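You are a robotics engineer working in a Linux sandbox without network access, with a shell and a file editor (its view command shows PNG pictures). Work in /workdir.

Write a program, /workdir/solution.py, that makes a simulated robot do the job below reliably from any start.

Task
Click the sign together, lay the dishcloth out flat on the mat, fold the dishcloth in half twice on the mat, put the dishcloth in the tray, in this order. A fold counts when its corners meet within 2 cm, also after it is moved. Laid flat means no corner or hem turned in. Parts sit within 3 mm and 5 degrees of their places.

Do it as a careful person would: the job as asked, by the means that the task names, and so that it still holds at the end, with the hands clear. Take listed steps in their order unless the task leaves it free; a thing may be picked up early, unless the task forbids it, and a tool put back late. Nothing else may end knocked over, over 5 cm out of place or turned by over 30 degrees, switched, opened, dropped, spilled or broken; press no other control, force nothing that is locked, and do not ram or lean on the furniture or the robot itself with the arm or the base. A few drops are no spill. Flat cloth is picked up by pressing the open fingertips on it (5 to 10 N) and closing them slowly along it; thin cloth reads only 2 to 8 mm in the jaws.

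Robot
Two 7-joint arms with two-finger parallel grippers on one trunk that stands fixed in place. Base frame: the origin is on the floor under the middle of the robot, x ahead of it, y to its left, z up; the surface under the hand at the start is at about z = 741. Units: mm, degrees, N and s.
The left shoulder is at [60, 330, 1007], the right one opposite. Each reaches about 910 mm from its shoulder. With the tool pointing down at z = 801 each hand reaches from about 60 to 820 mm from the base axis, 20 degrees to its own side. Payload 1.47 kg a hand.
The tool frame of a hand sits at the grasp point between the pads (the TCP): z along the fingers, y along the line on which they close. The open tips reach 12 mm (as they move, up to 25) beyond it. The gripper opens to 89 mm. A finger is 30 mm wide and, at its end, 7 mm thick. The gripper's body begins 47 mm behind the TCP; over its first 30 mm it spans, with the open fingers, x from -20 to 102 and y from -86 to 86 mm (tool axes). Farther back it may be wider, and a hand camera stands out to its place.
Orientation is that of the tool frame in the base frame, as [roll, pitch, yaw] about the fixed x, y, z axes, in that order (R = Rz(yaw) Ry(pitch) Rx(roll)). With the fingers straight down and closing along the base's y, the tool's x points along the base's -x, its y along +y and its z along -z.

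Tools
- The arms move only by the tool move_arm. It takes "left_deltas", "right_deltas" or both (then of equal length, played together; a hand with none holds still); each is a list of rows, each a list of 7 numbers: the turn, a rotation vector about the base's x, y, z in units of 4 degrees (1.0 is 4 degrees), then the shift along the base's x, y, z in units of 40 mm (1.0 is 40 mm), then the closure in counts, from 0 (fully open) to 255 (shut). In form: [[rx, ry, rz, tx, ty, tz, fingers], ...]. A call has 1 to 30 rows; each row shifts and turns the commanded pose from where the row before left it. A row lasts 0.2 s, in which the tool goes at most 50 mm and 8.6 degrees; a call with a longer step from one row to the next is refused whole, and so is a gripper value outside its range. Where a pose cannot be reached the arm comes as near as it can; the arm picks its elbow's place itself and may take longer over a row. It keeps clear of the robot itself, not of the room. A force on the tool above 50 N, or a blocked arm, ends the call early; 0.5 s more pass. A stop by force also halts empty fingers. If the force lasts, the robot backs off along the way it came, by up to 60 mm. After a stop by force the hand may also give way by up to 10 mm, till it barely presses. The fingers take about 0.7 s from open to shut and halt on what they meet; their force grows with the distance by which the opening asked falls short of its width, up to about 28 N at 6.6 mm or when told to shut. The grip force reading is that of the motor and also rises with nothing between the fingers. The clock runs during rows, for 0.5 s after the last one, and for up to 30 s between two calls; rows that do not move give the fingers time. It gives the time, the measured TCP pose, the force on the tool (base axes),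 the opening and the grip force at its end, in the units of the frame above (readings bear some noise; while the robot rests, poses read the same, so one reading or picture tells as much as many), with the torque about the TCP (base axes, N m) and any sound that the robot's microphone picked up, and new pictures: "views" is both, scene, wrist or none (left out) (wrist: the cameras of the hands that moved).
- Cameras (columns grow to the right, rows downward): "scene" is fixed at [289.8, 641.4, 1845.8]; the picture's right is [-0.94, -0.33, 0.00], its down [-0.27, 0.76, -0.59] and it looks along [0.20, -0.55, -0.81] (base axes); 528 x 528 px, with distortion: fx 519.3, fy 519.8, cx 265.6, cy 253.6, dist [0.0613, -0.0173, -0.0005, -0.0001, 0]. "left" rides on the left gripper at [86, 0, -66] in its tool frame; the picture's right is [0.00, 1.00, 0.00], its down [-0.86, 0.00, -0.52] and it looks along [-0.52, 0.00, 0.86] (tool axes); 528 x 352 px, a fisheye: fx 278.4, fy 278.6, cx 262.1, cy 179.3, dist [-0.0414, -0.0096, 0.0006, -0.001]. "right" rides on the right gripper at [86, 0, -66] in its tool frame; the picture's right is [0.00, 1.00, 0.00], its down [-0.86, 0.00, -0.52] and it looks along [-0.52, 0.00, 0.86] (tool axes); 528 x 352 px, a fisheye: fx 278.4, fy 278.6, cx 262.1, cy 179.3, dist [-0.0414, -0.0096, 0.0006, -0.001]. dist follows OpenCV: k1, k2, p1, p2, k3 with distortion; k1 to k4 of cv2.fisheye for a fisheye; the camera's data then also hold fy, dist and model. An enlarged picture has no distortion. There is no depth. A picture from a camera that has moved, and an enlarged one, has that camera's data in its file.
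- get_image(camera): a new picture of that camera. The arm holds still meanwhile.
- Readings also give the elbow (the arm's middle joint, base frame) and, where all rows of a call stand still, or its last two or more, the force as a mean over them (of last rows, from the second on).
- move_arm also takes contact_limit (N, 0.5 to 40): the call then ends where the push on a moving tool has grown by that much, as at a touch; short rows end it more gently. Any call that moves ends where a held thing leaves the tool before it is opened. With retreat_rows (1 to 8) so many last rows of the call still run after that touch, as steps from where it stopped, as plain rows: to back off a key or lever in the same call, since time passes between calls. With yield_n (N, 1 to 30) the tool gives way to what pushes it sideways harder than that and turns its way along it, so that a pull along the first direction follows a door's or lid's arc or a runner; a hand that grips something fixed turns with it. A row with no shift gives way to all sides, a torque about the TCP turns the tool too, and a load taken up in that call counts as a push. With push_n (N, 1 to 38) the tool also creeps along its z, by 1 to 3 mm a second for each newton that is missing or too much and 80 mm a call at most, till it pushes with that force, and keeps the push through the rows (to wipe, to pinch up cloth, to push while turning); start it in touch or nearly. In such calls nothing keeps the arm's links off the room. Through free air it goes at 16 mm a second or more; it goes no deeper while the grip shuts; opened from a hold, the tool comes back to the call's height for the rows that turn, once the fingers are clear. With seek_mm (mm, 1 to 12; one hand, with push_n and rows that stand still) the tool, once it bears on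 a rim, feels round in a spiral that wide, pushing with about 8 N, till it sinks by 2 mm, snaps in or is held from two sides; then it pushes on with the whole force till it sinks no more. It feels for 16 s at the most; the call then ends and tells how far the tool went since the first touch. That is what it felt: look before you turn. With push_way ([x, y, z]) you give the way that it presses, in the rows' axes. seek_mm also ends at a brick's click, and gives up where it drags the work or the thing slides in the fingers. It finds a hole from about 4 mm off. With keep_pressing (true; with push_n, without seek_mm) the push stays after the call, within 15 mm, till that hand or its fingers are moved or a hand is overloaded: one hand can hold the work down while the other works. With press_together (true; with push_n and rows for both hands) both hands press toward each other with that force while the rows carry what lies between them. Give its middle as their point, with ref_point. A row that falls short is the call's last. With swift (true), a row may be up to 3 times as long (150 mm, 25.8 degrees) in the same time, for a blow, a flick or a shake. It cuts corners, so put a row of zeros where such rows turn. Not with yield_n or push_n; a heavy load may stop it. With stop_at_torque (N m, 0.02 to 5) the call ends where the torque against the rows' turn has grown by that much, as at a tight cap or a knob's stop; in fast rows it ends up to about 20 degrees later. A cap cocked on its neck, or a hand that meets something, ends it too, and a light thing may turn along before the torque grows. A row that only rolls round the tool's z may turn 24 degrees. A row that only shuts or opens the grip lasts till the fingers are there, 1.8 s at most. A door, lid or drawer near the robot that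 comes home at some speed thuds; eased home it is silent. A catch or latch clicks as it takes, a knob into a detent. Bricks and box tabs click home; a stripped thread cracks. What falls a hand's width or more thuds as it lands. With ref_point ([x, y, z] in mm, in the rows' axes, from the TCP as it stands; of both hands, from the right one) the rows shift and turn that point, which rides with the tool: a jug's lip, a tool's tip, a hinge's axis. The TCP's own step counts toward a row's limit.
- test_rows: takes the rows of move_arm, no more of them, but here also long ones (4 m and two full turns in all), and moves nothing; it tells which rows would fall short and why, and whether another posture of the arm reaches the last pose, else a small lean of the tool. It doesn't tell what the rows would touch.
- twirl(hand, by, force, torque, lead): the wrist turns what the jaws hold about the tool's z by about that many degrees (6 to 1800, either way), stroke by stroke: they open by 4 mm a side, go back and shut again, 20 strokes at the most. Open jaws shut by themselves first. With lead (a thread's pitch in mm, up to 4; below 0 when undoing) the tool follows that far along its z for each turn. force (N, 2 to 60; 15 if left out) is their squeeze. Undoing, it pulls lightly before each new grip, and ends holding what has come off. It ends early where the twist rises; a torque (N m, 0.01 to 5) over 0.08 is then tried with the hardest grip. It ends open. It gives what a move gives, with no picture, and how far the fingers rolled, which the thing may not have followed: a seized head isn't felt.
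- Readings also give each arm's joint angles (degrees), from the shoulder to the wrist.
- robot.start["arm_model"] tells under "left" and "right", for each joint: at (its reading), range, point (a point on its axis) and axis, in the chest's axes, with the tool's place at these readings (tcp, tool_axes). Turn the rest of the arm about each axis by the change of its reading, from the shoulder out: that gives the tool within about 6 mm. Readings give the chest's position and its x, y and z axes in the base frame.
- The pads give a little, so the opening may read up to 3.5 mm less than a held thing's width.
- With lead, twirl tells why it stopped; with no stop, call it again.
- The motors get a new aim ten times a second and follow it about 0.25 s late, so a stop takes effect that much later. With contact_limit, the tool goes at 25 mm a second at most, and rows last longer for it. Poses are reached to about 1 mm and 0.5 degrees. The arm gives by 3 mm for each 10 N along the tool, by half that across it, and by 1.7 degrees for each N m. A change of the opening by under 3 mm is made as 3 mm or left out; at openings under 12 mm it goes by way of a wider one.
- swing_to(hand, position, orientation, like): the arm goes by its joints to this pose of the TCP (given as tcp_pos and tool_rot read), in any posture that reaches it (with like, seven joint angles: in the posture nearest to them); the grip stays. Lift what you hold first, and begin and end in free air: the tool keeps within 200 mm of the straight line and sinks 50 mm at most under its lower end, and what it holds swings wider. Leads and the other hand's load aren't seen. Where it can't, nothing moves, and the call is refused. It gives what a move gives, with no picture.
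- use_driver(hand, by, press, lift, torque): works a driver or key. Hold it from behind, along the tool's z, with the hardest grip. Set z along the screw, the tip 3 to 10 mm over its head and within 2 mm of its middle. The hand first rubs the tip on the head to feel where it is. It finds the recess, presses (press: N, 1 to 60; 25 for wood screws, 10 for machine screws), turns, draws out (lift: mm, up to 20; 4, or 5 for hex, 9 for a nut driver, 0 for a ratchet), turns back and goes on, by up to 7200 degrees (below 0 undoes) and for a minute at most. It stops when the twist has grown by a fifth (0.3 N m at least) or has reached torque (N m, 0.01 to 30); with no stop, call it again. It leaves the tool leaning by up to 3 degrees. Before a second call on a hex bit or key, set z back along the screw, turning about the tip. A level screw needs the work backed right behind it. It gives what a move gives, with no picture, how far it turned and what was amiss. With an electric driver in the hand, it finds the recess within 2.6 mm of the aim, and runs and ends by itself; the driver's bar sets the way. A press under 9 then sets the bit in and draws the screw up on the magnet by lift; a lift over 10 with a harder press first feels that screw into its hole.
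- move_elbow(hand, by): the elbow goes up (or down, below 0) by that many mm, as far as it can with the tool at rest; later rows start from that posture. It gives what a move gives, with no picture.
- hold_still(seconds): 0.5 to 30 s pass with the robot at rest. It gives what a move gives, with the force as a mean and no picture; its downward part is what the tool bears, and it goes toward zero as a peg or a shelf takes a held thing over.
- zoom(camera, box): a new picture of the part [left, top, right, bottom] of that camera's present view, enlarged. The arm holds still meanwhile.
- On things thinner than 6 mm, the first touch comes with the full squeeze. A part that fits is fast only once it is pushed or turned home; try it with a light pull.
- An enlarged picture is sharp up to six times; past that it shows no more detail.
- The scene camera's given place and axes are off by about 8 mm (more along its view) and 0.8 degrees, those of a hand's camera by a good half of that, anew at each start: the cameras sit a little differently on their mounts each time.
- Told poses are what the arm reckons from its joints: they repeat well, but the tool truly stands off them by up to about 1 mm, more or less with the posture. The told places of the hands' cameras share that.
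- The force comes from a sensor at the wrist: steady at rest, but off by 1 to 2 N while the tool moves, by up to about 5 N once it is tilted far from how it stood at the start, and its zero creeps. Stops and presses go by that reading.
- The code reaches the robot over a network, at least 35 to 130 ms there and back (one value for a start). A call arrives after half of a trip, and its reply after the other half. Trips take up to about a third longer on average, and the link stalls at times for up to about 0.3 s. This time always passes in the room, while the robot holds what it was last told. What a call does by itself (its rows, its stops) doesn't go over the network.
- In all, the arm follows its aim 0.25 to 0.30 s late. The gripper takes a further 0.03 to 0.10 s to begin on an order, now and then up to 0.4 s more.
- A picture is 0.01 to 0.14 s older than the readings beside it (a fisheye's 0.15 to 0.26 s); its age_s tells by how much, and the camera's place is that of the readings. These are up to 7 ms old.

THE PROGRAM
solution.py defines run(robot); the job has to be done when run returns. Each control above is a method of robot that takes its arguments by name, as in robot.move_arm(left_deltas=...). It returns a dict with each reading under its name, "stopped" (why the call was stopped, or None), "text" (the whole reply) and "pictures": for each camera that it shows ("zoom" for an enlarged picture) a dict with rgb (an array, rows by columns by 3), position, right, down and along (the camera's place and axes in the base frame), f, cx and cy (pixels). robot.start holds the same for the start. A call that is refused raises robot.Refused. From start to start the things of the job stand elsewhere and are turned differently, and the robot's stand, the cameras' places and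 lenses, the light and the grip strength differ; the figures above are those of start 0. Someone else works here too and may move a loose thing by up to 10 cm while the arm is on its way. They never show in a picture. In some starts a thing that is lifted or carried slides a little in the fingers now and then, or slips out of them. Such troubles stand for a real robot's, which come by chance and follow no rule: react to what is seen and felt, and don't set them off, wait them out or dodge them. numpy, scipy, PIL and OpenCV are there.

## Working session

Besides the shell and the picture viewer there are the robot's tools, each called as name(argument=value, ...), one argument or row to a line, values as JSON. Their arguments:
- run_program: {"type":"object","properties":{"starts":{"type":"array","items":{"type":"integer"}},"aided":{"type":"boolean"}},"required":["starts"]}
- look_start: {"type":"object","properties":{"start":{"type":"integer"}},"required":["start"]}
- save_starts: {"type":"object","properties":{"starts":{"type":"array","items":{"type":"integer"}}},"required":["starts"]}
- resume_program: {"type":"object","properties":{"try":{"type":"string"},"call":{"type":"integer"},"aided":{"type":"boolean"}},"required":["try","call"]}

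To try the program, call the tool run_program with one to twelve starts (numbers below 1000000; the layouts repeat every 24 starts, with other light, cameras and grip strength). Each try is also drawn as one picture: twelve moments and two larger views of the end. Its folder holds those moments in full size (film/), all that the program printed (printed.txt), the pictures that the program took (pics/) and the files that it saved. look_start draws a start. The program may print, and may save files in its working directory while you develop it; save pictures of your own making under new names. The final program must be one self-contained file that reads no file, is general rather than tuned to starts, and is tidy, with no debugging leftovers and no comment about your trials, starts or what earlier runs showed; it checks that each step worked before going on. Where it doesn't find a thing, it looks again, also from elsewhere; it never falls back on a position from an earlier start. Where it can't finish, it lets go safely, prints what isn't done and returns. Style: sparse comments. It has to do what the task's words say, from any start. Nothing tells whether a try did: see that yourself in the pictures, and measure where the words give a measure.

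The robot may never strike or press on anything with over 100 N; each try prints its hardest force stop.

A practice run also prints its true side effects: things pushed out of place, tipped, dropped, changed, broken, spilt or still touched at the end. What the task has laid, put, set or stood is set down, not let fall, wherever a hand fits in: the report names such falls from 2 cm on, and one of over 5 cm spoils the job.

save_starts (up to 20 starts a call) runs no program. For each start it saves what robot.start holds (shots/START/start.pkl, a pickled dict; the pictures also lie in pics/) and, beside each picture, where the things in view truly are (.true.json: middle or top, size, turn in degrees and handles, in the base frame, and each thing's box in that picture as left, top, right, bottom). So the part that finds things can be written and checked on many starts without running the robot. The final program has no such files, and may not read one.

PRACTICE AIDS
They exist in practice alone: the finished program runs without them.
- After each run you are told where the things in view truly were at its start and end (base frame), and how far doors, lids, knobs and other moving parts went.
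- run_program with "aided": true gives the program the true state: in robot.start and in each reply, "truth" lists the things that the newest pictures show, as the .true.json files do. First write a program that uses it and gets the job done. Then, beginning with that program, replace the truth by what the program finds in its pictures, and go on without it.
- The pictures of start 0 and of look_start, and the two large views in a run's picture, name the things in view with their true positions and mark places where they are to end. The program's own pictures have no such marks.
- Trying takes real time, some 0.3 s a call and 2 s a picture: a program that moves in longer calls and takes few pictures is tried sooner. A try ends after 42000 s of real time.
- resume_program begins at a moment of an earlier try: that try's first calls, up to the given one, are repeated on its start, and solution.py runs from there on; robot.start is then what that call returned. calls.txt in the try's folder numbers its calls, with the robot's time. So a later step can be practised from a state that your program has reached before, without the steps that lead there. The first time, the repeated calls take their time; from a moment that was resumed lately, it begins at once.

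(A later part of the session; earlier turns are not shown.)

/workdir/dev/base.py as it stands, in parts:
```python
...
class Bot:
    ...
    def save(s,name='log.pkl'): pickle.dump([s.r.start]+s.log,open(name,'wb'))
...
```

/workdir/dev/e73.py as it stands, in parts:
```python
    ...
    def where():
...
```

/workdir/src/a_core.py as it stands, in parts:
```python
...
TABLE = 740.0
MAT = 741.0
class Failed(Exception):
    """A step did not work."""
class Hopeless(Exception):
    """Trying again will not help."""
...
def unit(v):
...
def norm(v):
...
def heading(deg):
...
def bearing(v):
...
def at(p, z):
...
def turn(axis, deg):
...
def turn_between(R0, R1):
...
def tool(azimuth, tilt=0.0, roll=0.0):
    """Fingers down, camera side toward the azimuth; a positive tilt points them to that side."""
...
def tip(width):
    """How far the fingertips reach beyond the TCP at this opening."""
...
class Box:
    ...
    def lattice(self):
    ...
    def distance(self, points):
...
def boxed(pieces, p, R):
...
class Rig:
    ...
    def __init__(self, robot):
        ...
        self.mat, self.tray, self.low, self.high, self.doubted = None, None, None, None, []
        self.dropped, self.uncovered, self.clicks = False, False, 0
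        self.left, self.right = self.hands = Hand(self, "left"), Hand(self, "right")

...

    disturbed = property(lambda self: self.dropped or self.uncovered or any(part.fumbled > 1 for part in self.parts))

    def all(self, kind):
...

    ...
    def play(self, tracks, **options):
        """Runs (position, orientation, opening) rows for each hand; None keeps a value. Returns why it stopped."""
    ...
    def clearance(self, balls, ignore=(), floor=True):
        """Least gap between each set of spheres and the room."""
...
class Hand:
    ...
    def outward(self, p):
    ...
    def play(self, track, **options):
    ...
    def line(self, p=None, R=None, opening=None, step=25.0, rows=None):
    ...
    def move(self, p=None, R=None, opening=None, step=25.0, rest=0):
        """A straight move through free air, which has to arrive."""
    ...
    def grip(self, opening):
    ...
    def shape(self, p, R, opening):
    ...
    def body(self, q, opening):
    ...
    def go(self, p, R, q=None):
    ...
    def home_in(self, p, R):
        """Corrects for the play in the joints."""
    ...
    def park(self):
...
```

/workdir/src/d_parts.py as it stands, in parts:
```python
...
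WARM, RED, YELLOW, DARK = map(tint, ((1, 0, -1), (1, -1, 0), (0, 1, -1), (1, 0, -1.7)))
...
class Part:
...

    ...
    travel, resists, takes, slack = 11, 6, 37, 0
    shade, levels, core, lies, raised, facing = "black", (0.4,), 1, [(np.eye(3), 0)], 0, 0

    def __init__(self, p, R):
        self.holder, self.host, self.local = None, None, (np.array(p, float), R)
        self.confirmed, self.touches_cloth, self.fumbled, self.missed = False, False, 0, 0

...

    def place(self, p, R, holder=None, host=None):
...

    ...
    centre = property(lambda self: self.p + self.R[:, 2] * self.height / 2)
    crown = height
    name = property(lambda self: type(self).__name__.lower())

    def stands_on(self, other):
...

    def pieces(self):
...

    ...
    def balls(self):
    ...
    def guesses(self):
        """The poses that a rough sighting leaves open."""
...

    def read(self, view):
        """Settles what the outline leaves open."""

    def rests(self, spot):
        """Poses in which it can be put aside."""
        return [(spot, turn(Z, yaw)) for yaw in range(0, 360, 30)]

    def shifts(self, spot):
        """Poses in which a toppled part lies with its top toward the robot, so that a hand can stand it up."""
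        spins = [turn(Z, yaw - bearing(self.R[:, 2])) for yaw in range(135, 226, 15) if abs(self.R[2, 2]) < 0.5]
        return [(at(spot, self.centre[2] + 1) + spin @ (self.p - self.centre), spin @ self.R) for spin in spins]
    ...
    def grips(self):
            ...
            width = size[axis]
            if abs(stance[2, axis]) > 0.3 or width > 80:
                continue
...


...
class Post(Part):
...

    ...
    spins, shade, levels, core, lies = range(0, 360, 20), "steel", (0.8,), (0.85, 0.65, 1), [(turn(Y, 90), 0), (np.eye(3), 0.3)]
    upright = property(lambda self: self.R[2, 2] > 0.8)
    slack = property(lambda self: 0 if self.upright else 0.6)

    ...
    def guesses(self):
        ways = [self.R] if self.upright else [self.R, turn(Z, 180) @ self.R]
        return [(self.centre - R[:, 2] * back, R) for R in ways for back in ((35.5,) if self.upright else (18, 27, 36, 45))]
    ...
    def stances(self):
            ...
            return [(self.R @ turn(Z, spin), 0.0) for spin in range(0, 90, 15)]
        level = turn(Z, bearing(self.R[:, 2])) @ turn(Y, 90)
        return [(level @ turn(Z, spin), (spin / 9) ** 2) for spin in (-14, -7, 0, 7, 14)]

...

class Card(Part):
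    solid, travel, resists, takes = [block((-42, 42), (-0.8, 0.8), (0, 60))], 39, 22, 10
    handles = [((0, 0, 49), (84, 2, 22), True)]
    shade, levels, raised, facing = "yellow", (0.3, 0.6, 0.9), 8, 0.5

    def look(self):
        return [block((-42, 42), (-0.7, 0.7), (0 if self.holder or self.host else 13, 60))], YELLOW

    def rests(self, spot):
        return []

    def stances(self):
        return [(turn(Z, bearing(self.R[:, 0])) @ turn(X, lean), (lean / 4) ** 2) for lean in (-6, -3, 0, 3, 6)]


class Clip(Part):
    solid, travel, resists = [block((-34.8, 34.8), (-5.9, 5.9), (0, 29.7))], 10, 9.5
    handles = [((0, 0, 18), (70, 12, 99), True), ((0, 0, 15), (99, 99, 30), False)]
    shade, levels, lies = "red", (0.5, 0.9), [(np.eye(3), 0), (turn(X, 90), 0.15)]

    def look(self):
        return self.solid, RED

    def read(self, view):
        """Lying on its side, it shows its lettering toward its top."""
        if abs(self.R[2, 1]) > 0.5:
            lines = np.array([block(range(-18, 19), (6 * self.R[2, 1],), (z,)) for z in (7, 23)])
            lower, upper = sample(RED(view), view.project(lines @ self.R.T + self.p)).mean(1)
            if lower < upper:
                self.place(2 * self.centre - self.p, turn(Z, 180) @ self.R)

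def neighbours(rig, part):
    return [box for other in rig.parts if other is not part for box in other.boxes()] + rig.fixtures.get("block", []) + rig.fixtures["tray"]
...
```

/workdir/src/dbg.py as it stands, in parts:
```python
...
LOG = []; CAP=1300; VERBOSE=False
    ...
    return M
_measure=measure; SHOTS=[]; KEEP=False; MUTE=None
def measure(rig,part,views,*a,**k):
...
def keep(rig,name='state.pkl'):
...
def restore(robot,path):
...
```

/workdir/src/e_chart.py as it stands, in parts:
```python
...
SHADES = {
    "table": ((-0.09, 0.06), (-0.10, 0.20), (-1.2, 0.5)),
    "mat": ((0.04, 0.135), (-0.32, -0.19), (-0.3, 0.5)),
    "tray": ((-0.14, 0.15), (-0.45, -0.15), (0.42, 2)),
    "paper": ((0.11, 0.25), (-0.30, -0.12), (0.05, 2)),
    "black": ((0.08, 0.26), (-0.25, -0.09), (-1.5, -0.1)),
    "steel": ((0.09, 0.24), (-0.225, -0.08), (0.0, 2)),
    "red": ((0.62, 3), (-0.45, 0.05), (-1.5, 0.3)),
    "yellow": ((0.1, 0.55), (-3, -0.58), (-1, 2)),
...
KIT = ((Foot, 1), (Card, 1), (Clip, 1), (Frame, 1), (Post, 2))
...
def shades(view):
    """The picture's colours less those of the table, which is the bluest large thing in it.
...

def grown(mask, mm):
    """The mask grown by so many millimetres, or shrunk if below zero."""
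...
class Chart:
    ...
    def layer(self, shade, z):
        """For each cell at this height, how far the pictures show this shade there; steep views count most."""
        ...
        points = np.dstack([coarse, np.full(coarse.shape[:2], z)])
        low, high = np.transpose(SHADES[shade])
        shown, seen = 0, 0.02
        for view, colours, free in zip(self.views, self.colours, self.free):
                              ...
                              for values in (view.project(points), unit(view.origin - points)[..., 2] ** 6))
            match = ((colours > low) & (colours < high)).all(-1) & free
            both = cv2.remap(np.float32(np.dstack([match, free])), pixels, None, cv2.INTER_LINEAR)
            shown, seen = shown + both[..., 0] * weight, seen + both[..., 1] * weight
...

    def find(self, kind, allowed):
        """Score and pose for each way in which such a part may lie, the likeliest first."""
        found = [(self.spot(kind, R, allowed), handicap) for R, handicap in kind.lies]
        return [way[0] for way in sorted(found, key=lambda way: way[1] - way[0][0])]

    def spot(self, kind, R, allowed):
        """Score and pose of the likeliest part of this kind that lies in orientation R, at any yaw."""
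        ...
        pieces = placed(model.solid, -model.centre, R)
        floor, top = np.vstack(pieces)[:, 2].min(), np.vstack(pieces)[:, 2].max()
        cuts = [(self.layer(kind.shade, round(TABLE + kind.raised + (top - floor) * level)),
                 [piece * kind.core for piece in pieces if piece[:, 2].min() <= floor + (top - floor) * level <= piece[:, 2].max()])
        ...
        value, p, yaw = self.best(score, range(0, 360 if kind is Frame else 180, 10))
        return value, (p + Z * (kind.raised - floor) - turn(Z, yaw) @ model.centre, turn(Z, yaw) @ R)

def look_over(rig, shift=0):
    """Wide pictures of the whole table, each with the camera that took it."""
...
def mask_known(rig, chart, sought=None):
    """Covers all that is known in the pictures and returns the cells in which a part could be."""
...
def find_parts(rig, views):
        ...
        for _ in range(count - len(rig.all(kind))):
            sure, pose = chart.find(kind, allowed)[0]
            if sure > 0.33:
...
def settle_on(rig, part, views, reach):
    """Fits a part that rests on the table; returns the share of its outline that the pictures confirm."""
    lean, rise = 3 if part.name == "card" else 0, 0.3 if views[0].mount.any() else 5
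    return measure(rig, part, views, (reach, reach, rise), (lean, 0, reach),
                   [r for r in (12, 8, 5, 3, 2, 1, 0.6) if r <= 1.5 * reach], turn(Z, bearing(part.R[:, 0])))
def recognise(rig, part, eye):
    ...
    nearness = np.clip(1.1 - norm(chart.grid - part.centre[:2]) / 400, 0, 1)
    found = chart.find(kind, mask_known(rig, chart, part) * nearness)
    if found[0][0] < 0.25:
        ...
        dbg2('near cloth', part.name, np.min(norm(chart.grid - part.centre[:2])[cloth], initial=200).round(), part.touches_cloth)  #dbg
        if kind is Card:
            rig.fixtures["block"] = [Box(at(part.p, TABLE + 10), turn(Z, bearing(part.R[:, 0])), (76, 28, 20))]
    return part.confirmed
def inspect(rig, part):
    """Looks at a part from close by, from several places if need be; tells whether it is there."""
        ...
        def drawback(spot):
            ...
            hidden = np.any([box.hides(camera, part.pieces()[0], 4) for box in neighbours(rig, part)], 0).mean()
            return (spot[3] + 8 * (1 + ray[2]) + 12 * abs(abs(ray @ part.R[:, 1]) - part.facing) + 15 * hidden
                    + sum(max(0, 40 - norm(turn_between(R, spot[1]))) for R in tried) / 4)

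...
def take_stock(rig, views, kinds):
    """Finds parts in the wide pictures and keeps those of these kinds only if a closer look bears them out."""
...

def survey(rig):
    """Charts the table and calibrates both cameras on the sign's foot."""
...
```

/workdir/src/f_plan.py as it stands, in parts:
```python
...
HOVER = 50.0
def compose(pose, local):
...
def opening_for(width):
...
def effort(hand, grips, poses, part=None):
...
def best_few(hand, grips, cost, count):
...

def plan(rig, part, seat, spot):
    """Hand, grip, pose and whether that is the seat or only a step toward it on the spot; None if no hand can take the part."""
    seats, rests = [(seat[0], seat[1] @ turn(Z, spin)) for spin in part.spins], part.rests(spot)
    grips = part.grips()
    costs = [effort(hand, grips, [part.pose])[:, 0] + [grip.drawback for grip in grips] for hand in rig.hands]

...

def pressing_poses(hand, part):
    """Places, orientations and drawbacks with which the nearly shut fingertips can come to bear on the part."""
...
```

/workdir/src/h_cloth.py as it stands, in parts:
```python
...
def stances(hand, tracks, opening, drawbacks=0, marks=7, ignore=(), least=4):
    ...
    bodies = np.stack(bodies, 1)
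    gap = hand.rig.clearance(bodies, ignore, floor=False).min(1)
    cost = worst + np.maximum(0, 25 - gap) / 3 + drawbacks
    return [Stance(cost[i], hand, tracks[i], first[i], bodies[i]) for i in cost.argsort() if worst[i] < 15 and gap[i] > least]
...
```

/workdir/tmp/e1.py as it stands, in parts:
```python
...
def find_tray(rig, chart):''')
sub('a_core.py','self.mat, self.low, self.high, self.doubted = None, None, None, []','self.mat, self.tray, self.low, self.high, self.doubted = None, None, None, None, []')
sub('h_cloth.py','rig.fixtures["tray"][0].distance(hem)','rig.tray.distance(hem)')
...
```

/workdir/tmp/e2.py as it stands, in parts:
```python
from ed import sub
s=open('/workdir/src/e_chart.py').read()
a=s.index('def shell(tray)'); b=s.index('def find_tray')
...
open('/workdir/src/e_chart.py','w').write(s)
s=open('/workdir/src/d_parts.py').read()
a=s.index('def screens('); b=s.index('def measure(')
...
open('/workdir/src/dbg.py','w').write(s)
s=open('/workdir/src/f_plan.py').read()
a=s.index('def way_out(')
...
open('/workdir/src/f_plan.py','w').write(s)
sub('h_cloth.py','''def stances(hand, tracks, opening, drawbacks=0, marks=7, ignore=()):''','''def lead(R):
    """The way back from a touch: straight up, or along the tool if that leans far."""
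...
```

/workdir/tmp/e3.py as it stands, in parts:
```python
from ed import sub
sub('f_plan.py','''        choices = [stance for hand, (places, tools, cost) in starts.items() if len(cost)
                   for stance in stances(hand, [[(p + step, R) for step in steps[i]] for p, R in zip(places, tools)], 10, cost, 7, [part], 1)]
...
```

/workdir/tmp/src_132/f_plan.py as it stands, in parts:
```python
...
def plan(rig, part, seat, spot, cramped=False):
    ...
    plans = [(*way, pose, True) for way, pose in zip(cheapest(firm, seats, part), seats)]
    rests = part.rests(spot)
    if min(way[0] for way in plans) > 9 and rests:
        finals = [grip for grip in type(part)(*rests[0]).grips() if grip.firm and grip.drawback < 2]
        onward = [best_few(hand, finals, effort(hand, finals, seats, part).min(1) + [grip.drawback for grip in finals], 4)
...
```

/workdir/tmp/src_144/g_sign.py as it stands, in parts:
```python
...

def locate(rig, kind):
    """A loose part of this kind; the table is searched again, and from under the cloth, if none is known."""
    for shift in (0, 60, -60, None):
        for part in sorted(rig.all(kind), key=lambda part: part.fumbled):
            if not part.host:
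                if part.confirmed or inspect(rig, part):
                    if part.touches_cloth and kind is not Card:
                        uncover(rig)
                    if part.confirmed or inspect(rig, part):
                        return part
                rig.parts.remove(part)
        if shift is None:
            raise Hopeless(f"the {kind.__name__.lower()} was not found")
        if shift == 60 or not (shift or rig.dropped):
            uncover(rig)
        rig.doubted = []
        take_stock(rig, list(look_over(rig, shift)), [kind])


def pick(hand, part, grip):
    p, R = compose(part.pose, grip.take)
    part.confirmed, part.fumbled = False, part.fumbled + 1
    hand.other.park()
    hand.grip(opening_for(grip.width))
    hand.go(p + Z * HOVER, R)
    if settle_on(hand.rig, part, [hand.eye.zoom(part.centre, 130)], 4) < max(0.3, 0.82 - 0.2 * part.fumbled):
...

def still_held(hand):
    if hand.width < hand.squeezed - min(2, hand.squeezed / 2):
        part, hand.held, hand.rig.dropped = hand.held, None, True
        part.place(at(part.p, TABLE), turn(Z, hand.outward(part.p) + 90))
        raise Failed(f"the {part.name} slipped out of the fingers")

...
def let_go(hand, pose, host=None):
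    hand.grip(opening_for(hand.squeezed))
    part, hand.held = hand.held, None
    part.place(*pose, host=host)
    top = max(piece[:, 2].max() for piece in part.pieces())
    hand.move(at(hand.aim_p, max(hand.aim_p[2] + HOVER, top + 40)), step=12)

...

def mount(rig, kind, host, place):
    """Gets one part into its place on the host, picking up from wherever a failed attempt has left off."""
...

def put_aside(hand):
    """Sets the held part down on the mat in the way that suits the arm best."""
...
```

View /workdir/tmp/a.png

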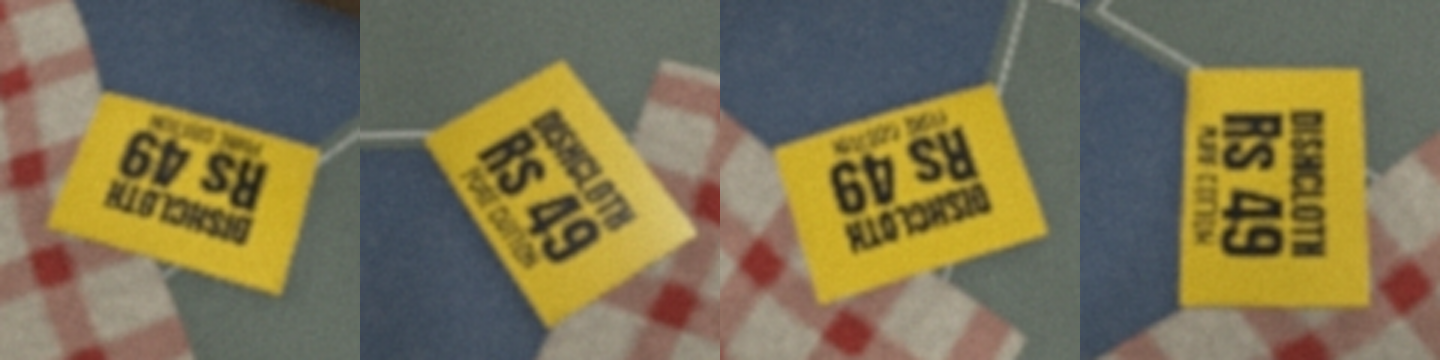

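```bash
cd /workdir/tmp && cat > e4.py <<'E'
from ed import sub
# parts
sub('d_parts.py','''    shade, levels, core, lies, raised, facing = "black", (0.4,), 1, [(np.eye(3), 0)], 0, 0
''','''    shade, levels, core, lies, raised, facing = "black", (0.4,), 1, [(np.eye(3), 0)], 0, 0
    lettering = ()
''')
sub('d_parts.py','''    crown = height
''','''    crown = height
    upright = property(lambda self: self.R[2, 2] > 0.8)
''')
sub('d_parts.py','''    upright = property(lambda self: self.R[2, 2] > 0.8)
    slack =''','''    slack =''')
sub('d_parts.py','''    def read(self, view):
        """Settles what the outline leaves open."""
''','''    def read(self, view):
        """The outline of a toppled part leaves open where its top is; the lettering settles that."""
        side = unit(view.origin - self.centre) @ self.R[:, 1]
        if self.lettering and abs(self.R[2, 2]) < 0.95 and abs(side) > 0.4:
            band = block(range(-18, 19), (np.sign(side) * self.solid[0][:, 1].max(),), self.lettering)
            bands = np.array([band, band * (1, 1, -1) + Z * self.height])
            lettered, blank = sample(self.look()[1](view), view.project(bands @ self.R.T + self.p)).std(1)
            if lettered < blank:
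                self.place(2 * self.centre - self.p, self.R @ turn(Y, 180))
''')
s=open('/workdir/src/d_parts.py').read()
a=s.index('class Card(Part)'); b=s.index('def neighbours(')
s=s[:a]+'''class Card(Part):
    solid, travel, resists, takes = [block((-42, 42), (-0.8, 0.8), (0, 60))], 39, 22, 10
    handles, lettering = [((0, 0, 49), (84, 2, 99), True)], range(5, 14)
    shade, levels, lies, raised, facing = "yellow", (0.3, 0.6, 0.9), [(np.eye(3), 0), (turn(X, 90), 0.15)], 8, 0.5
    flat = property(lambda self: abs(self.R[2, 1]) > 0.99)
    in_block = property(lambda self: self.R[2, 2] > 0.98 and not (self.holder or self.host))

    def look(self):
        return [block((-42, 42), (-0.7, 0.7), (13 * self.in_block, 60))], YELLOW

    def rests(self, spot):
        return []

    def stances(self):
        if not self.in_block:
            return [(self.R, 0.0)]
        return [(turn(Z, bearing(self.R[:, 0])) @ turn(X, lean), (lean / 4) ** 2) for lean in (-6, -3, 0, 3, 6)]


class Clip(Part):
    solid, travel, resists = [block((-34.8, 34.8), (-5.9, 5.9), (0, 29.7))], 10, 9.5
    handles, lettering = [((0, 0, 18), (70, 12, 99), True), ((0, 0, 15), (99, 99, 30), False)], range(21, 26)
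    shade, levels, lies = "red", (0.5, 0.9), [(np.eye(3), 0), (turn(X, 90), 0.15)]

    def look(self):
        return self.solid, RED


'''+s[b:]
open('/workdir/src/d_parts.py','w').write(s)
# chart
sub('e_chart.py','''    def find(self, kind, allowed):
        """Score and pose for each way in which such a part may lie, the likeliest first."""
        found = [(self.spot(kind, R, allowed), handicap) for R, handicap in kind.lies]
''','''    def find(self, kind, allowed, disturbed):
        """Score and pose for each way in which such a part may lie, the likeliest first."""
        found = [(self.spot(kind, R, allowed), handicap) for R, handicap in kind.lies if disturbed or kind is not Card or not handicap]
''')
sub('e_chart.py','''        floor, top = np.vstack(pieces)[:, 2].min(), np.vstack(pieces)[:, 2].max()
        cuts = [(self.layer(kind.shade, round(TABLE + kind.raised + (top - floor) * level)),''','''        floor, top, raised = np.vstack(pieces)[:, 2].min(), np.vstack(pieces)[:, 2].max(), kind.raised * model.upright
        cuts = [(self.layer(kind.shade, round(TABLE + raised + (top - floor) * level)),''')
sub('e_chart.py','(p + Z * (kind.raised - floor)','(p + Z * (raised - floor)')
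sub('e_chart.py','chart.find(kind, allowed)[0]','chart.find(kind, allowed, rig.disturbed)[0]')
sub('e_chart.py','mask_known(rig, chart, part) * nearness)','mask_known(rig, chart, part) * nearness, rig.disturbed)')
sub('e_chart.py','''    lean, rise = 3 if part.name == "card" else 0, 0.3 if views[0].mount.any() else 5
''','''    lean, rise = 3 if type(part) is Card and part.in_block else 0, 0.3 if views[0].mount.any() else 5
''')
sub('e_chart.py','        if kind is Card:\n','        if kind is Card and part.in_block:\n')
sub('e_chart.py','''            return (spot[3] + 8 * (1 + ray[2]) + 12 * abs(abs(ray @ part.R[:, 1]) - part.facing) + 15 * hidden
''','''            askance = abs(abs(ray @ part.R[:, 1]) - part.facing) * (abs(part.R[2, 1]) < 0.5)
            return (spot[3] + 8 * (1 + ray[2]) + 12 * askance + 15 * hidden
''')
# plan
sub('f_plan.py','''def plan(rig, part, seat, spot):''','''def seating_grips(rig, part, seats, count):
    """For each hand, the few firm grips that bring the part to one of its seats most easily."""
    finals = [grip for grip in type(part)(Z * 800, turn(Y, 90 * (type(part) is Post))).grips() if grip.firm and grip.drawback < 2]
    return [best_few(hand, finals, effort(hand, finals, seats, part).min(1) + [grip.drawback for grip in finals], count)
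            for hand in rig.hands]


def plan(rig, part, seat, spot):''')
E
python e4.py && grep -n "finals" ../src/f_plan.py
```

```text
55:    finals = [grip for grip in type(part)(Z * 800, turn(Y, 90 * (type(part) is Post))).grips() if grip.firm and grip.drawback < 2]
56:    return [best_few(hand, finals, effort(hand, finals, seats, part).min(1) + [grip.drawback for grip in finals], count)
71:        finals = [grip for grip in type(part)(*rests[0]).grips() if grip.firm and grip.drawback < 2]
72:        onward = [best_few(hand, finals, effort(hand, finals, seats, part).min(1) + [grip.drawback for grip in finals], 4)
```

```bash
cd /workdir/tmp && cat > e5.py <<'E'
from ed import sub
s=open('/workdir/src/f_plan.py').read()
a=s.index('def seating_grips('); b=s.index('    grips = part.grips()\n')
s=s[:a]+'''def seating(hand, part, grips, seats, count):
    """The few of these grips that bring the part to one of its seats most easily."""
    return best_few(hand, grips, effort(hand, grips, seats, part).min(1) + [grip.drawback for grip in grips], count)


def plan(rig, part, seats, spot):
    """Hand, grip, pose and whether that is a seat or only a step toward one on the spot; None if no hand can take the part."""
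    rests = part.rests(spot)
'''+s[b:]
s=s.replace('''    rests = part.rests(spot)
    grips = part.grips()
''','''    grips, rests = part.grips(), part.rests(spot)
''')
s=s.replace('''        onward = [best_few(hand, finals, effort(hand, finals, seats, part).min(1) + [grip.drawback for grip in finals], 4)
                  for hand in rig.hands]
''','''        onward = [seating(hand, part, finals, seats, 4) for hand in rig.hands]
''')
s=s.replace('def pressing_poses(','''def carrying(card, pinched, goal):
    """The track on which a tool, given in the card's frame, lifts the flat card and brings it to the goal."""
    (p, R), spin = card.pose, turn_between(card.R, goal[1])
    high, end = card.centre + Z * 60, Card(*goal).centre
    way = [(card.centre + Z * z, R) for z in (0, 3, 8, 16, 28, 44, 60)]
    way += [(high + (end - high) * t, Rotation.from_rotvec(spin * t, degrees=True).as_matrix() @ R)
            for t in ease(int(6 + max(norm(spin) / 3, norm(end - high) / 10)))]
    return [compose((centre - R[:, 2] * card.height / 2, R), pinched) for centre, R in way]


def plan_hand_over(rig, card, seats, spot):
    """Stances of the giving and the taking hand, the place where they meet, the new grip and its seat; None if there are none."""
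    (p, R), top, goals, pinches, offers = card.pose, bearing(card.R[:, 2]), [], [], []
    for shift, spin in itertools.product((0 * Y, 90 * Y, -90 * Y), range(-180, 180, 30)):
        held_out = turn(heading(top + spin - 90), 20) @ turn(Z, spin) @ R
        goals.append((spot + shift + Z * 85 - held_out[:, 2] * card.height / 2, held_out))
    for spin, tilt in ((0, 14), (0, 25), (180, -14), (180, -25), (0, -12), (180, 12)):
        axes = tool(top + spin, tilt)
        pinches.append((R.T @ (card.centre - p - axes[:, 2] * tip(84) + axes[:, 0] * 15 * np.sign(tilt)), R.T @ axes))
    finals = [grip for grip in Card(0 * Z, np.eye(3)).grips() if np.allclose(grip.take[1], grip.hold[1])]
    for hand in rig.hands:
        for (cost, _, grip), goal in zip(cheapest([seating(hand, card, finals, seats, 12)], goals, card), goals):
            offers += [(cost + norm(turn_between(R, goal[1])) / 40 + norm(goal[0] - p) / 150, hand, grip, goal)] if grip else []
    for _, taker, grip, goal in sorted(offers, key=lambda offer: offer[0])[:25]:
        takes = stances(taker, [[compose(goal, grip.hold)]], 28, 0, 1, [card])
        gives = stances(taker.other, [carrying(card, pinched, goal) for pinched in pinches], 89, np.array([0, 0, 0, 0, 3, 3]), 9, [card], 1)
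        with contextlib.suppress(Failed):
            pair = best_pair([give._replace(bodies=give.bodies[-1:]) for give in gives], takes, 25)
            return *pair, goal, grip, seats[effort(taker, [grip], seats, card)[0].argmin()]
    return None


def pressing_poses(''')
open('/workdir/src/f_plan.py','w').write(s)

s=open('/workdir/src/g_sign.py').read()
a=s.index('def pick('); b=s.index('def still_held(')
s=s[:a]+'''def look_again(hand, part):
    """Measures a part from the place where the hand waits to take it."""
    part.confirmed, part.fumbled = False, part.fumbled + 1
    if settle_on(hand.rig, part, [hand.eye.zoom(part.centre, 130)], 4) < max(0.3, 0.82 - 0.2 * part.fumbled):
        raise Failed(f"the {part.name} has been moved")


def take_hold(hand, part, width, hold):
    """Counts the part as held if the fingers have shut to its width; if not they open and draw back."""
    if not -4.5 < hand.width - width < 2.5 or hand.width < 0.3:
        hand.grip(opening_for(width))
        hand.move(hand.aim_p + (-hand.aim_R[:, 2] if part.holder else Z) * HOVER)
        part.missed += 1
        raise Failed(f"the {part.name} was not gripped")
    R = hand.R @ hold[1].T
    part.place(hand.p - R @ hold[0], R, holder=hand)
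    hand.held, hand.squeezed = part, float(hand.width)


def pick(hand, part, grip):
    p, R = compose(part.pose, grip.take)
    hand.other.park()
    hand.grip(opening_for(grip.width))
    hand.go(p + Z * HOVER, R)
    look_again(hand, part)
    p, R = compose(part.pose, grip.take)
    hand.move(p + Z * 35, R, rest=1)
    hand.play(hand.line(p, step=5), contact_limit=5)
    if hand.p[2] < p[2] + 3:
        hand.grip(0)
    take_hold(hand, part, grip.width, grip.hold)
    hand.move(hand.aim_p + Z * 18, step=4)
    hand.move(hand.aim_p + Z * (HOVER - 18), step=12)


def hand_over(card, give, take, goal, grip):
    """One hand pinches the flat card by its ends, with a corner of each fingertip, and holds it out for the other to take by its faces."""
    giver, taker, (p, R) = give.hand, take.hand, give.track[0]
    pinched = card.R.T @ (p - card.p), card.R.T @ R
    taker.park()
    taker.grip(opening_for(grip.width))
    giver.grip(89)
    giver.go(p + lead(R) * 60, R, give.posture)
    look_again(giver, card)
    (low, R), *track = carrying(card, pinched, goal)
    giver.home_in(low + Z * 5, R)
    giver.play([(None, None, None)] * 8, push_n=8, push_way=DOWN)
    giver.play([(None, None, w) for w in (85, 81, 77, 73, 0, 0, 0, 0)], push_n=8, push_way=DOWN)
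    take_hold(giver, card, 84, pinched)
    try:
        together([giver], [[(p, R, None) for p, R in track]])
        p, R = take.track[0]
        taker.go(p + lead(R) * 60, R, take.posture)
        still_held(giver)
        measure(giver.rig, card, [giver.eye.zoom(card.centre, 130)], (0.5, 1, 3), (8, 1, 1), axes=card.R)
        p, R = compose(card.pose, grip.hold)
        taker.move(p + lead(R) * 35, R)
        taker.move(p, step=6, rest=1)
        taker.grip(0)
        take_hold(taker, card, grip.width, grip.hold)
    except Failed:
        if giver.held:
            still_held(giver)
            giver.play(giver.line(at(giver.aim_p, low[2]), step=5), contact_limit=2.5)
            let_go(giver, (at(card.p, MAT), card.R))
        raise
    giver.held = None
    giver.grip(89)
    giver.move(giver.aim_p - giver.aim_R[:, 2] * 80, step=10)


'''+s[b:]
a=s.index('def mount('); b=s.index('def put_aside(')
s=s[:a]+'''def fetch(rig, part, seat):
    """Gets the part into a hand and returns the pose in which that hand can seat it, or else takes a step toward that."""
    seats, spot = [(seat[0], seat[1] @ turn(Z, spin)) for spin in part.spins], free_spot(rig)
    if way := part.missed < 2 and plan(rig, part, seats, spot):
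        hand, grip, pose, final = way
        dbg('PLAN', part.name, hand.side, final)  #dbg
        pick(hand, part, grip)
        return pose if final else set_down(hand, pose)
    if way := part.missed < 2 and type(part) is Card and part.flat and plan_hand_over(rig, part, seats, spot):
        dbg('HANDOVER', way[0].hand.side, way[0].cost, way[1].cost, fmt(way[2][0]), fmt(way[2][1][:, 2] * 100), fmt(way[0].track[0][1].T * 100))  #dbg
        hand_over(part, *way[:-1])
        return way[-1]
    part.confirmed, part.missed = False, 0
    stance = way_out(rig, part, spot)
    dbg('DRAG', part.name, stance.hand.side, stance.cost, fmt(part.centre), fmt(stance.track[-1][0] - stance.track[0][0]), fmt(stance.track[0][1] * 100))  #dbg
    slide([stance], 10)
    part.place(part.p + stance.track[-1][0] - stance.track[0][0], part.R)
    return None


def mount(rig, kind, host, place):
    """Gets one part into its place on the host, picking up from wherever a failed attempt has left off."""
    foot, seat, troubles = rig.all(Foot)[0], (np.array(place, float), np.eye(3)), 0
    foot.confirmed = False
    for _ in range(14):
        hand = next((hand for hand in rig.hands if hand.held), None)
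        fitted = [part for part in rig.all(kind) if part.host and norm(part.local[0] - place) < 10]
        try:
            if fitted:
                return make_sure(rig, fitted[0])
            if hand:
                still_held(hand)
                if not inspect(rig, foot):
                    raise Failed("the foot was not found")
                if troubles % 2 == 0 and hand.held.rests(foot.p):
                    put_aside(hand)
                    continue
            else:
                part = locate(rig, kind)
                pose = fetch(rig, part, compose(host.pose, seat))
                if not pose:
                    continue
                hand, seat = part.holder, (seat[0], host.R.T @ pose[1])
            click_in(hand, foot, host, seat)
        except Failed as why:
            print(f"Trying again: {why}.")
            troubles += 1
            back_off(rig)
    raise Hopeless(f"the {kind.__name__.lower()} could not be fitted")


'''+s[b:]
open('/workdir/src/g_sign.py','w').write(s)
sub('h_cloth.py','''    gap = hand.rig.clearance(bodies, ignore, floor=False).min(1)
''','''    gap = hand.rig.clearance(np.concatenate([hand.body(first, opening)[:, None], bodies], 1), ignore, floor=False).min(1)
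''')
E
python e5.py && cat > t_ho.py <<'E'
exec(open('/workdir/tmp/t_drop.py').read().split("if __name__=='__main__':\n  rng")[0])
rng=np.random.default_rng(int(sys.argv[2])); names=[73,75,76,77,78,79,82,83,85,86,87,89,90,91,94,95,72,74,80]
for k in range(int(sys.argv[1])):
    n=rng.choice(names); rig=load(n); foot=rig.parts[0]
    for kind,place in ((Post,(32,0,14)),(Post,(-32,0,14)),(Frame,(0,0,74))):
        q=kind(Z,np.eye(3)); q.place(*compose(foot.pose,(np.array(place,float),np.eye(3))),host=foot); rig.parts.append(q)
    while True:
        c=at(foot.p+(-40,0,0)+rng.normal(size=3)*(80,120,0),741.8); yaw=rng.uniform(0,360); R=turn(Z,yaw)@turn(X,rng.choice((90,-90)))
        card=Card(c-R[:,2]*30,R); g=rig.clearance(card.balls()[None],floor=False)[0]
        if g>-5 and rig.fixtures['leaflet'][1].distance(card.centre)<rig.fixtures['leaflet'][0].distance(card.centre)-150: break
    rig.parts.append(card); seat=compose(foot.pose,(np.array((0,0,91.)),np.eye(3))); seats=[(seat[0],seat[1]@turn(Z,s)) for s in (0,180)]
    t=time.time(); out=[]; c0=card.centre
    for _ in range(4):
        assert not plan(rig,card,seats,free_spot(rig))
        w=plan_hand_over(rig,card,seats,free_spot(rig))
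        if w: out.append('%s %.1f %.1f top %.0f->%.0f tilt %s'%(w[0].hand.side,w[0].cost,w[1].cost,bearing(card.R[:,2]),bearing(w[2][1][:,2]),fmt(w[0].track[0][1][:,2]*100))); break
        try: s=way_out(rig,card,free_spot(rig))
        except Failed: out.append('STUCK'); break
        d=s.track[-1][0]-s.track[0][0]; card.place(card.p+d,card.R); out.append('drag'+fmt(d[:2]))
    print(n,fmt(c0-foot.p),'gap',round(g),out,round(time.time()-t),flush=True)
E
timeout 560 python t_ho.py 24 1
```

```text
85 [-79,72,1] gap 8 ['drag[-80,-96]', 'left 1.0 1.0 top -125->-95 tilt [-14,-20,-97]'] 8
77 [-257,-227,2] gap 149 ['right 0.7 1.6 top -170->100 tilt [-24,-4,-97]'] 3
91 [-23,254,1] gap 10 ['drag[-123,-22]', 'left 0.5 0.8 top -170->-110 tilt [-24,-4,-97]'] 8
82 [-116,-12,2] gap 57 ['right 2.1 0.8 top -179->-179 tilt [-24,0,-97]'] 2
75 [-42,-150,2] gap 41 ['right 2.3 0.4 top 93->93 tilt [-1,24,-97]'] 2
95 [-119,-133,2] gap 70 ['right 0.1 3.7 top 167->167 tilt [-24,5,-97]'] 2
91 [21,-198,1] gap 29 ['right 10.5 4.5 top -96->-126 tilt [2,21,-98]'] 2
82 [-105,90,2] gap 54 ['right 1.2 0.7 top -28->2 tilt [21,-11,-97]'] 2
85 [-159,-13,1] gap 99 ['right 0.1 7.5 top 178->148 tilt [-24,1,-97]'] 2
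90 [-170,-143,2] gap 136 ['right 2.5 0.6 top 27->27 tilt [38,19,-91]'] 2
85 [-92,103,1] gap 30 ['left 0.9 5.7 top -158->-98 tilt [-22,-9,-97]'] 3
82 [-9,-105,2] gap 6 ['drag[-123,-22]', 'right 1.4 8.3 top -2->-2 tilt [24,-1,-97]'] 8
78 [-95,17,2] gap 26 ['right 3.0 5.7 top -19->11 tilt [23,-8,-97]'] 3
76 [-39,-86,2] gap 2 ['right 2.0 0.3 top 74->104 tilt [12,41,-91]'] 2
89 [-120,-150,1] gap 93 ['right 3.8 1.0 top 23->23 tilt [22,9,-97]'] 2
91 [-68,64,1] gap 1 ['left 7.6 1.0 top -165->-105 tilt [-23,-6,-97]'] 3
91 [-108,-38,1] gap 37 ['right 8.7 17.3 top -90->0 tilt [0,21,-98]'] 2
87 [-127,175,1] gap 89 ['right 2.0 0.6 top 92->62 tilt [-2,42,-91]'] 2
79 [-74,-27,2] gap -2 ['drag[-96,-80]', 'right 0.4 1.3 top 144->114 tilt [-19,14,-97]'] 8
75 [-59,-76,2] gap 0 ['right 3.8 0.9 top 69->99 tilt [15,39,-91]'] 3
77 [-36,106,2] gap -1 ['drag[-108,-63]', 'right 2.9 0.6 top 20->20 tilt [23,8,-97]'] 8
89 [-164,20,1] gap 87 ['right 2.0 0.8 top 71->71 tilt [8,23,-97]'] 2
83 [-257,5,2] gap 180 ['right 0.6 1.3 top 112->112 tilt [-9,22,-97]'] 2
83 [4,-128,2] gap 27 ['drag[-123,-22]', 'right 0.6 1.2 top 174->114 tilt [-24,3,-97]'] 8
```

```bash
cd /workdir && grep -h " check " runs/13[2-4]_start*/log.txt | awk '{k=$3; n[k]++; v[k]=v[k]" "$4} END{for(k in n) print k, v[k]}' | python -c "
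import sys,numpy as np
for l in sys.stdin:
    k,*v=l.split(); v=np.sort(np.array(v,float)); print(k,len(v),v[:8],np.median(v))"
```

```text
clip 21 [0.61 0.77 0.78 0.79 0.85 0.86 0.91 0.91] 0.97
card 24 [0.71 0.8  0.85 0.86 0.86 0.9  0.91 0.92] 0.98
frame 26 [0.6  0.61 0.61 0.61 0.64 0.66 0.69 0.7 ] 0.735
post 67 [0.08 0.15 0.79 0.83 0.83 0.84 0.85 0.87] 0.92
```

```bash
cd /workdir/tmp && cat > e6.py <<'E'
from ed import sub
sub('d_parts.py','''    def look(self):
        """The pieces whose''','''    def marrow(self):
        """Points well inside it, in its own frame and about its centre."""
        boxes = boxed(self.solid, -Z * self.height / 2, np.eye(3))
        return np.vstack([Box(box.centre, box.R, np.maximum(1.4 * box.half, 2 * box.half - 5)).lattice()[::5] for box in boxes])

    def look(self):
        """The pieces whose''')
sub('d_parts.py','''            if abs(stance[2, axis]) > 0.3 or width > 80:''','''            if abs(stance[2, axis]) > 0.75 or width > 80:''')
sub('d_parts.py','''[self.R, turn(Z, 180) @ self.R]''','''[self.R, self.R @ turn(Y, 180)]''')
sub('d_parts.py','''        level = turn(Z, bearing(self.R[:, 2])) @ turn(Y, 90)
        return [(level @ turn(Z, spin)''','''        lying = turn(Z, bearing(self.R[:, 2])) @ turn(Y, np.degrees(np.arccos(self.R[2, 2])))
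        return [(lying @ turn(Z, spin)''')
sub('d_parts.py','''self.confirmed, self.touches_cloth, self.fumbled, self.missed = False, False, 0, 0''','''self.confirmed, self.touches_cloth, self.fallen, self.fumbled, self.missed = False, False, False, 0, 0''')
sub('e_chart.py','''    "red": ((0.62''','''    "grey": ((0.08, 0.26), (-0.25, -0.08), (-1.7, 0.5)),
    "red": ((0.62''')
sub('e_chart.py','''def grown(mask, mm):''','''def matches(colours, shade):
    low, high = np.transpose(SHADES[shade])
    return ((colours > low) & (colours < high)).all(-1)


def grown(mask, mm):''')
sub('e_chart.py','''        low, high = np.transpose(SHADES[shade])
        shown, seen = 0, 0.02''','''        shown, seen = 0, 0.02''')
sub('e_chart.py','''            match = ((colours > low) & (colours < high)).all(-1) & free
            both = cv2.remap(np.float32(np.dstack([match, free]))''','''            both = cv2.remap(np.float32(np.dstack([matches(colours, shade) & free, free]))''')
sub('e_chart.py','''def survey(rig):''','''class Hull:
    """For each cell of space, how far the pictures agree on a part of this kind there.

    What known things hide does not count against it, and what they share its shade with does not count for it.
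    """

    def __init__(self, rig, kind, views, low, high, cell):
        self.rig, self.kind, self.low, self.cell = rig, kind, at(np.maximum(low[:2], rig.low), TABLE + 1), cell
        spans = [np.arange(a, b, cell) for a, b in zip(self.low, at(np.minimum(high[:2], rig.high), TABLE + 150))]
        self.grid = np.stack(np.meshgrid(*spans, indexing="ij"), -1).astype(np.float32)
        known = [piece for part in rig.parts for piece in part.pieces()] + [box.lattice() for box in rig.fixtures.get("block", [])]
        alike = [piece for part in rig.parts if part.shade == kind.shade for piece in part.pieces()]
        votes = 0
        for view in views:
            match = matches(shades(view), kind.shade.replace("black", "grey"))
            vote = np.where(match, 1.0, -2.0 * ~stencil(view, known, 1)) * ~stencil(view, alike, 2) * ~own_hand(view, 5)
            pixels = np.float32(view.project(self.grid)).reshape(len(self.grid), -1, 2)
            votes += cv2.remap(np.float32(vote), pixels, None, cv2.INTER_LINEAR).reshape(self.grid.shape[:3])
        self.values = np.clip(votes / 3, -1, 1)
        likely = self.values > -1
        gaps = rig.clearance(np.pad(self.grid[likely], ((0, 0), (0, 1)))[:, None], floor=False)
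        behind = (self.grid[likely] - rig.fixtures["leaflet"][0].centre) @ rig.fixtures["leaflet"][0].R[:, 0] > 0
        self.values[likely] = np.where((gaps < -2) | behind, -1, self.values[likely])

    def at(self, points):
        cells = np.rint((points - self.low) / self.cell).astype(int)
        inside = np.clip(cells, 0, np.subtract(self.values.shape, 1))
        return np.where((cells == inside).all(-1), self.values[tuple(np.moveaxis(inside, -1, 0))], -1)

    def tumbled(self):
        """Scores and poses of the part in any orientation: random ones are let climb, and it has to rest on something low."""
        rng, model = np.random.default_rng(0), self.kind(0 * Z, np.eye(3))
        points, seeds = model.marrow(), self.grid[self.values > 0.6]
        if not len(seeds):
            return []

        def score(centres, turns):
            placed = np.einsum("nij,kj->nki", turns.as_matrix(), points) + centres[:, None]
            return self.at(placed).mean(1) - np.maximum(0, placed[..., 2].min(1) - TABLE - 20) / 50

        turns = Rotation.from_quat(rng.normal(size=(20000, 4)))
        centres = rng.choice(seeds, len(turns)) - turns.apply(rng.choice(points, len(turns)))
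        scores = score(centres, turns)
        for spread in np.repeat((8, 5, 3, 2, 1), 8):
            best = scores.argsort()[-int(60 * spread):]
            centres, turns, scores = centres[best], turns[best], scores[best]
            moved = centres + rng.normal(0, spread / 2, centres.shape)
            turned = Rotation.from_rotvec(rng.normal(0, spread / 50, centres.shape)) * turns
            now = score(moved, turned)
            better = now > scores
            centres[better], scores[better] = moved[better], now[better]
            turns = Rotation.from_quat(np.where(better[:, None], turned.as_quat(), turns.as_quat()))
        return [(value, (centre - R @ model.centre, R)) for value, centre, R in zip(scores, centres, turns.as_matrix())]

    def perched(self):
        """Scores and poses of a post that stands on the foot; only its top shows."""
        foot = self.rig.all(Foot)[0]
        places = block(range(-50, 51, 2), range(-24, 25, 2), (14,)) @ foot.R.T + foot.p
        scores = self.at(places[:, None] + barrel([(6, 60), (3, 60), (2, 68)])).mean(1)
        return [(scores.max(), (places[scores.argmax()], np.eye(3)))]

    def likeliest(self, count):
        """The best few poses that differ from each other, as parts."""
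        found = []
        for score, pose in sorted(self.tumbled() + (self.perched() if self.kind is Post else []), key=lambda way: -way[0]):
            part = self.kind(*pose)
            if score > 0.1 and all(norm(part.centre - other.centre) > 8 or abs(part.R[:, 2] @ other.R[:, 2]) < 0.9 for other in found):
                found.append(part)
                dbg2('  hull', part.name, round(float(score), 2), fmt(part.centre), fmt(part.R.T * 100))  #dbg
                if len(found) == count:
                    break
        return found


def circle(rig, point):
    """Wide and enlarged pictures of a place from up to four different sides."""
    wides, zooms, rays = [], [], []
    for hand in sorted(rig.hands, key=lambda hand: -norm(point - hand.chain.shoulder)):
        spots = hand.eye.vantages(point, hand.outward(point) + np.arange(-90, 91, 30), (10, 30, 50, 65), (250,), alone=True)
        spots = [(spot, unit(point - spot[0] - spot[1] @ hand.eye.place)) for spot in spots]
        for _ in range(min(len(spots), 4 - len(rays) if rays or norm(point - hand.chain.shoulder) < norm(point - hand.other.chain.shoulder) else 2)):
            spot, ray = min(spots, key=lambda way: way[0][3] / 40 - min((norm(way[1] - ray) for ray in rays), default=0) + 0.5 * way[1][2])
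            rays.append(ray)
            with contextlib.suppress(Failed):
                hand.other.park()
                hand.grip(89)
                hand.go(*spot[:3])
                wides.append(hand.eye.wide())
                zooms.append(hand.eye.zoom(point, 170))
    return wides, zooms


def hunt(rig, kind, views):
    """Searches for a part that has come to rest in some odd way, leaning or lying on other things."""
    table = Hull(rig, kind, views, rig.low, rig.high, 5)
    for _ in range(3):
        rough = table.likeliest(1)
        if not rough:
            return
        centre, fits = rough[0].centre, []
        wides, zooms = circle(rig, centre)
        if KEEP_HUNT: pickle.dump(dict(kind=kind.__name__, centre=centre, parts=[(q.name, q.pose) for q in rig.parts], views=[[({**v.picture, 'rgb': cv2.imencode('.png', v.picture['rgb'])[1]}, v.p, v.R, v.width, v.mount) for v in vs] for vs in (views, wides, zooms)]), open('hunt%d.pkl' % len(LOG), 'wb')); keep(rig, 'huntstate%d.pkl' % len(LOG))  #dbg
        for sighting in Hull(rig, kind, wides, centre - 90, centre + 90, 2.5).likeliest(3) if wides else []:
            for part in (kind(*guess) for guess in sighting.guesses()[:None if kind is Post else 1]):
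                rig.parts.append(part)
                fits.append((measure(rig, part, zooms, (4, 4, 4), (5, 5, 5)), rig.parts.pop()))
        support, part = max(fits, key=lambda way: way[0], default=(0, None))
        if support > 0.55:
            part.read(max(zooms, key=lambda view: abs(view.axes[2] @ part.R[:, 1])))
            part.confirmed = True
            rig.parts.append(part)
            dbg('HUNTED', part.name, round(support, 2), fmt(part.centre), fmt(part.R.T * 100))  #dbg
            return
        table.values[norm(table.grid - centre) < 45] = -1


def survey(rig):''')
sub('dbg.py','KEEP=False;','KEEP=False; KEEP_HUNT=True;')
s=open('/workdir/src/g_sign.py').read()
a=s.index('def locate('); b=s.index('def look_again(')
s=s[:a]+'''def locate(rig, kind):
    """A loose part of this kind; if one is missing the table is searched again, and from under the cloth."""
    for shift in (0, 60, -60, None):
        loose = sorted((part for part in rig.all(kind) if not part.host), key=lambda part: part.fumbled)
        if any(part.touches_cloth for part in loose[:1]) and kind is not Card:
            uncover(rig)
        for part in loose:
            if not (part.confirmed or inspect(rig, part)):
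                rig.parts.remove(part)
                rig.strayed = True
        if len(rig.all(kind)) == dict(KIT)[kind]:
            if loose[0].touches_cloth and kind is not Card and not rig.uncovered:
                return locate(rig, kind)
            return loose[0]
        if shift is None:
            raise Hopeless(f"the {kind.__name__.lower()} was not found")
        if shift == 60 or not (shift or rig.strayed):
            uncover(rig)
        rig.doubted, views = [], list(look_over(rig, shift))
        take_stock(rig, views, [kind])
        if len(rig.all(kind)) < dict(KIT)[kind] and rig.strayed:
            hunt(rig, kind, views)


'''+s[b:]
s=s.replace('''        part, hand.held, hand.rig.dropped = hand.held, None, True
        part.place(at(part.p, TABLE), turn(Z, hand.outward(part.p) + 90))
''','''        part, hand.held = hand.held, None
        part.fallen = hand.rig.strayed = True
        part.place(at(part.p, TABLE), turn(Z, hand.outward(part.p) + 90))
''')
s=s.replace('''            rig.parts.remove(part)
            rig.dropped = True
''','''            part.place(at(part.p, TABLE), part.R)
            rig.strayed = True
''')
s=s.replace('''        fitted = [part for part in rig.all(kind) if part.host''','''        for part in rig.all(kind):
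            if part.fallen and norm((part.p - compose(host.pose, seat)[0])[:2]) < 25:
                part.place(*compose(host.pose, seat), host=host)
            part.fallen = False
        fitted = [part for part in rig.all(kind) if part.host''')
s=s.replace('''    """Gets one part into its place on the host, picking up from wherever a failed attempt has left off."""''','''    """Gets one part into its place on the host, picking up from wherever a failed attempt has left off.

    A part that has fallen from right above its place may have dropped into it, so it is looked for there first.
    """''')
open('/workdir/src/g_sign.py','w').write(s)
sub('a_core.py','self.dropped, self.uncovered','self.strayed, self.uncovered')
sub('a_core.py','self.dropped or','self.strayed or')
E
python e6.py && grep -n dropped ../src/*.py; cat > t_hunt0.py <<'E'
exec(open('/workdir/tmp/t_odd.py').read().split("if __name__")[0])
import time
dbg2=print
for n,(name,P,ks) in CASES.items():
    if not ks: continue
    rig=restore(Fake(n%24),'/workdir/states/%d.pkl'%n) if glob.glob('/workdir/states/%d.pkl'%n) else None
    if not rig: print(n,'no state'); continue
    foot=rig.all(Foot)[0]; posts=rig.all(Post); rig.parts=[foot]+(posts if name=='frame' else [q for q in posts if (q.p-foot.p)[1]>0][:1])
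    if 'block' in rig.fixtures: b=rig.fixtures['block'][0]; rig.parts.append(Card(at(b.centre,748),b.R))
    fs=[glob.glob('/workdir/runs/133_start%d/pics/%03d_*t.png'%(n,k))[0] for k in ks]
    views=[picview(f,np.zeros(6)) for f in fs]
    t=time.time(); print(n,name,P,foot.p); h=Hull(rig,KINDS[name],views,rig.low,rig.high,5); t1=time.time(); h.likeliest(3); print(t1-t,time.time()-t1)
E
python t_hunt0.py
```

```text
../src/g_sign.py:343:    A part that has fallen from right above its place may have dropped into it, so it is looked for there first.
76 post (652, -62, 789) [664.38 -50.56 740.  ]
  hull post 0.67 [937,522,786] [[89,-43,15],[-24,-71,-66],[39,55,-74]]
  hull post 0.66 [930,517,786] [[91,-40,13],[-20,-69,-70],[37,61,-70]]
  hull post 0.65 [939,535,782] [[-16,95,25],[91,4,42],[39,30,-87]]
1.199207067489624 0.42316651344299316
78 frame (678, 250, 759) [664.78 150.87 740.  ]
  hull frame 0.77 [781,7,776] [[18,86,-47],[-92,-1,-38],[-34,50,80]]
  hull frame 0.71 [789,-7,811] [[0,36,93],[100,-6,2],[6,93,-35]]
  hull frame 0.71 [786,-449,801] [[11,85,-52],[95,7,32],[30,-52,-80]]
1.4682872295379639 0.6380548477172852
79 frame (733, 137, 790) [614.91  49.98 740.  ]
  hull frame 0.75 [720,128,786] [[-33,17,93],[94,5,33],[1,98,-18]]
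  hull frame 0.72 [721,138,792] [[-39,17,90],[-92,-11,-38],[3,-98,20]]
  hull frame 0.7 [732,123,791] [[28,-24,-93],[-65,-76,-1],[-70,61,-37]]
1.6485612392425537 0.6238107681274414
80 frame (660, 195, 786) [667.38  98.   740.17]
  hull frame 0.93 [554,-108,796] [[22,88,-43],[94,-8,32],[25,-47,-85]]
  hull frame 0.9 [545,-147,792] [[-63,-63,-46],[18,-69,70],[-76,36,54]]
  hull frame 0.9 [556,-22,781] [[9,-91,40],[100,8,-5],[1,40,92]]
1.5822086334228516 0.6290662288665771
92 no state
```

```bash
cd /workdir && rm -f tmp/a.png && cat > tmp/t_hunt1.py <<'E'
exec(open('/workdir/tmp/t_odd.py').read().split("if __name__")[0])
ims=[]
for n,ks in ((76,(227,232)),(78,(359,365)),(79,(367,373)),(80,(364,370))):
    for v in pics(n,ks):
        c=shades(v); im=255*(v.rgb/255)**.7*.75
        im[matches(c,'steel')]=(255,0,255) if n==76 else im[matches(c,'steel')]
        if n!=76: im[matches(c,'grey')]=(0,200,255); im[matches(c,'black')]=(0,255,0)
        ims.append(im)
save('a.png',ims,3)
E
python tmp/t_hunt1.py
```

```text
(no output)
```

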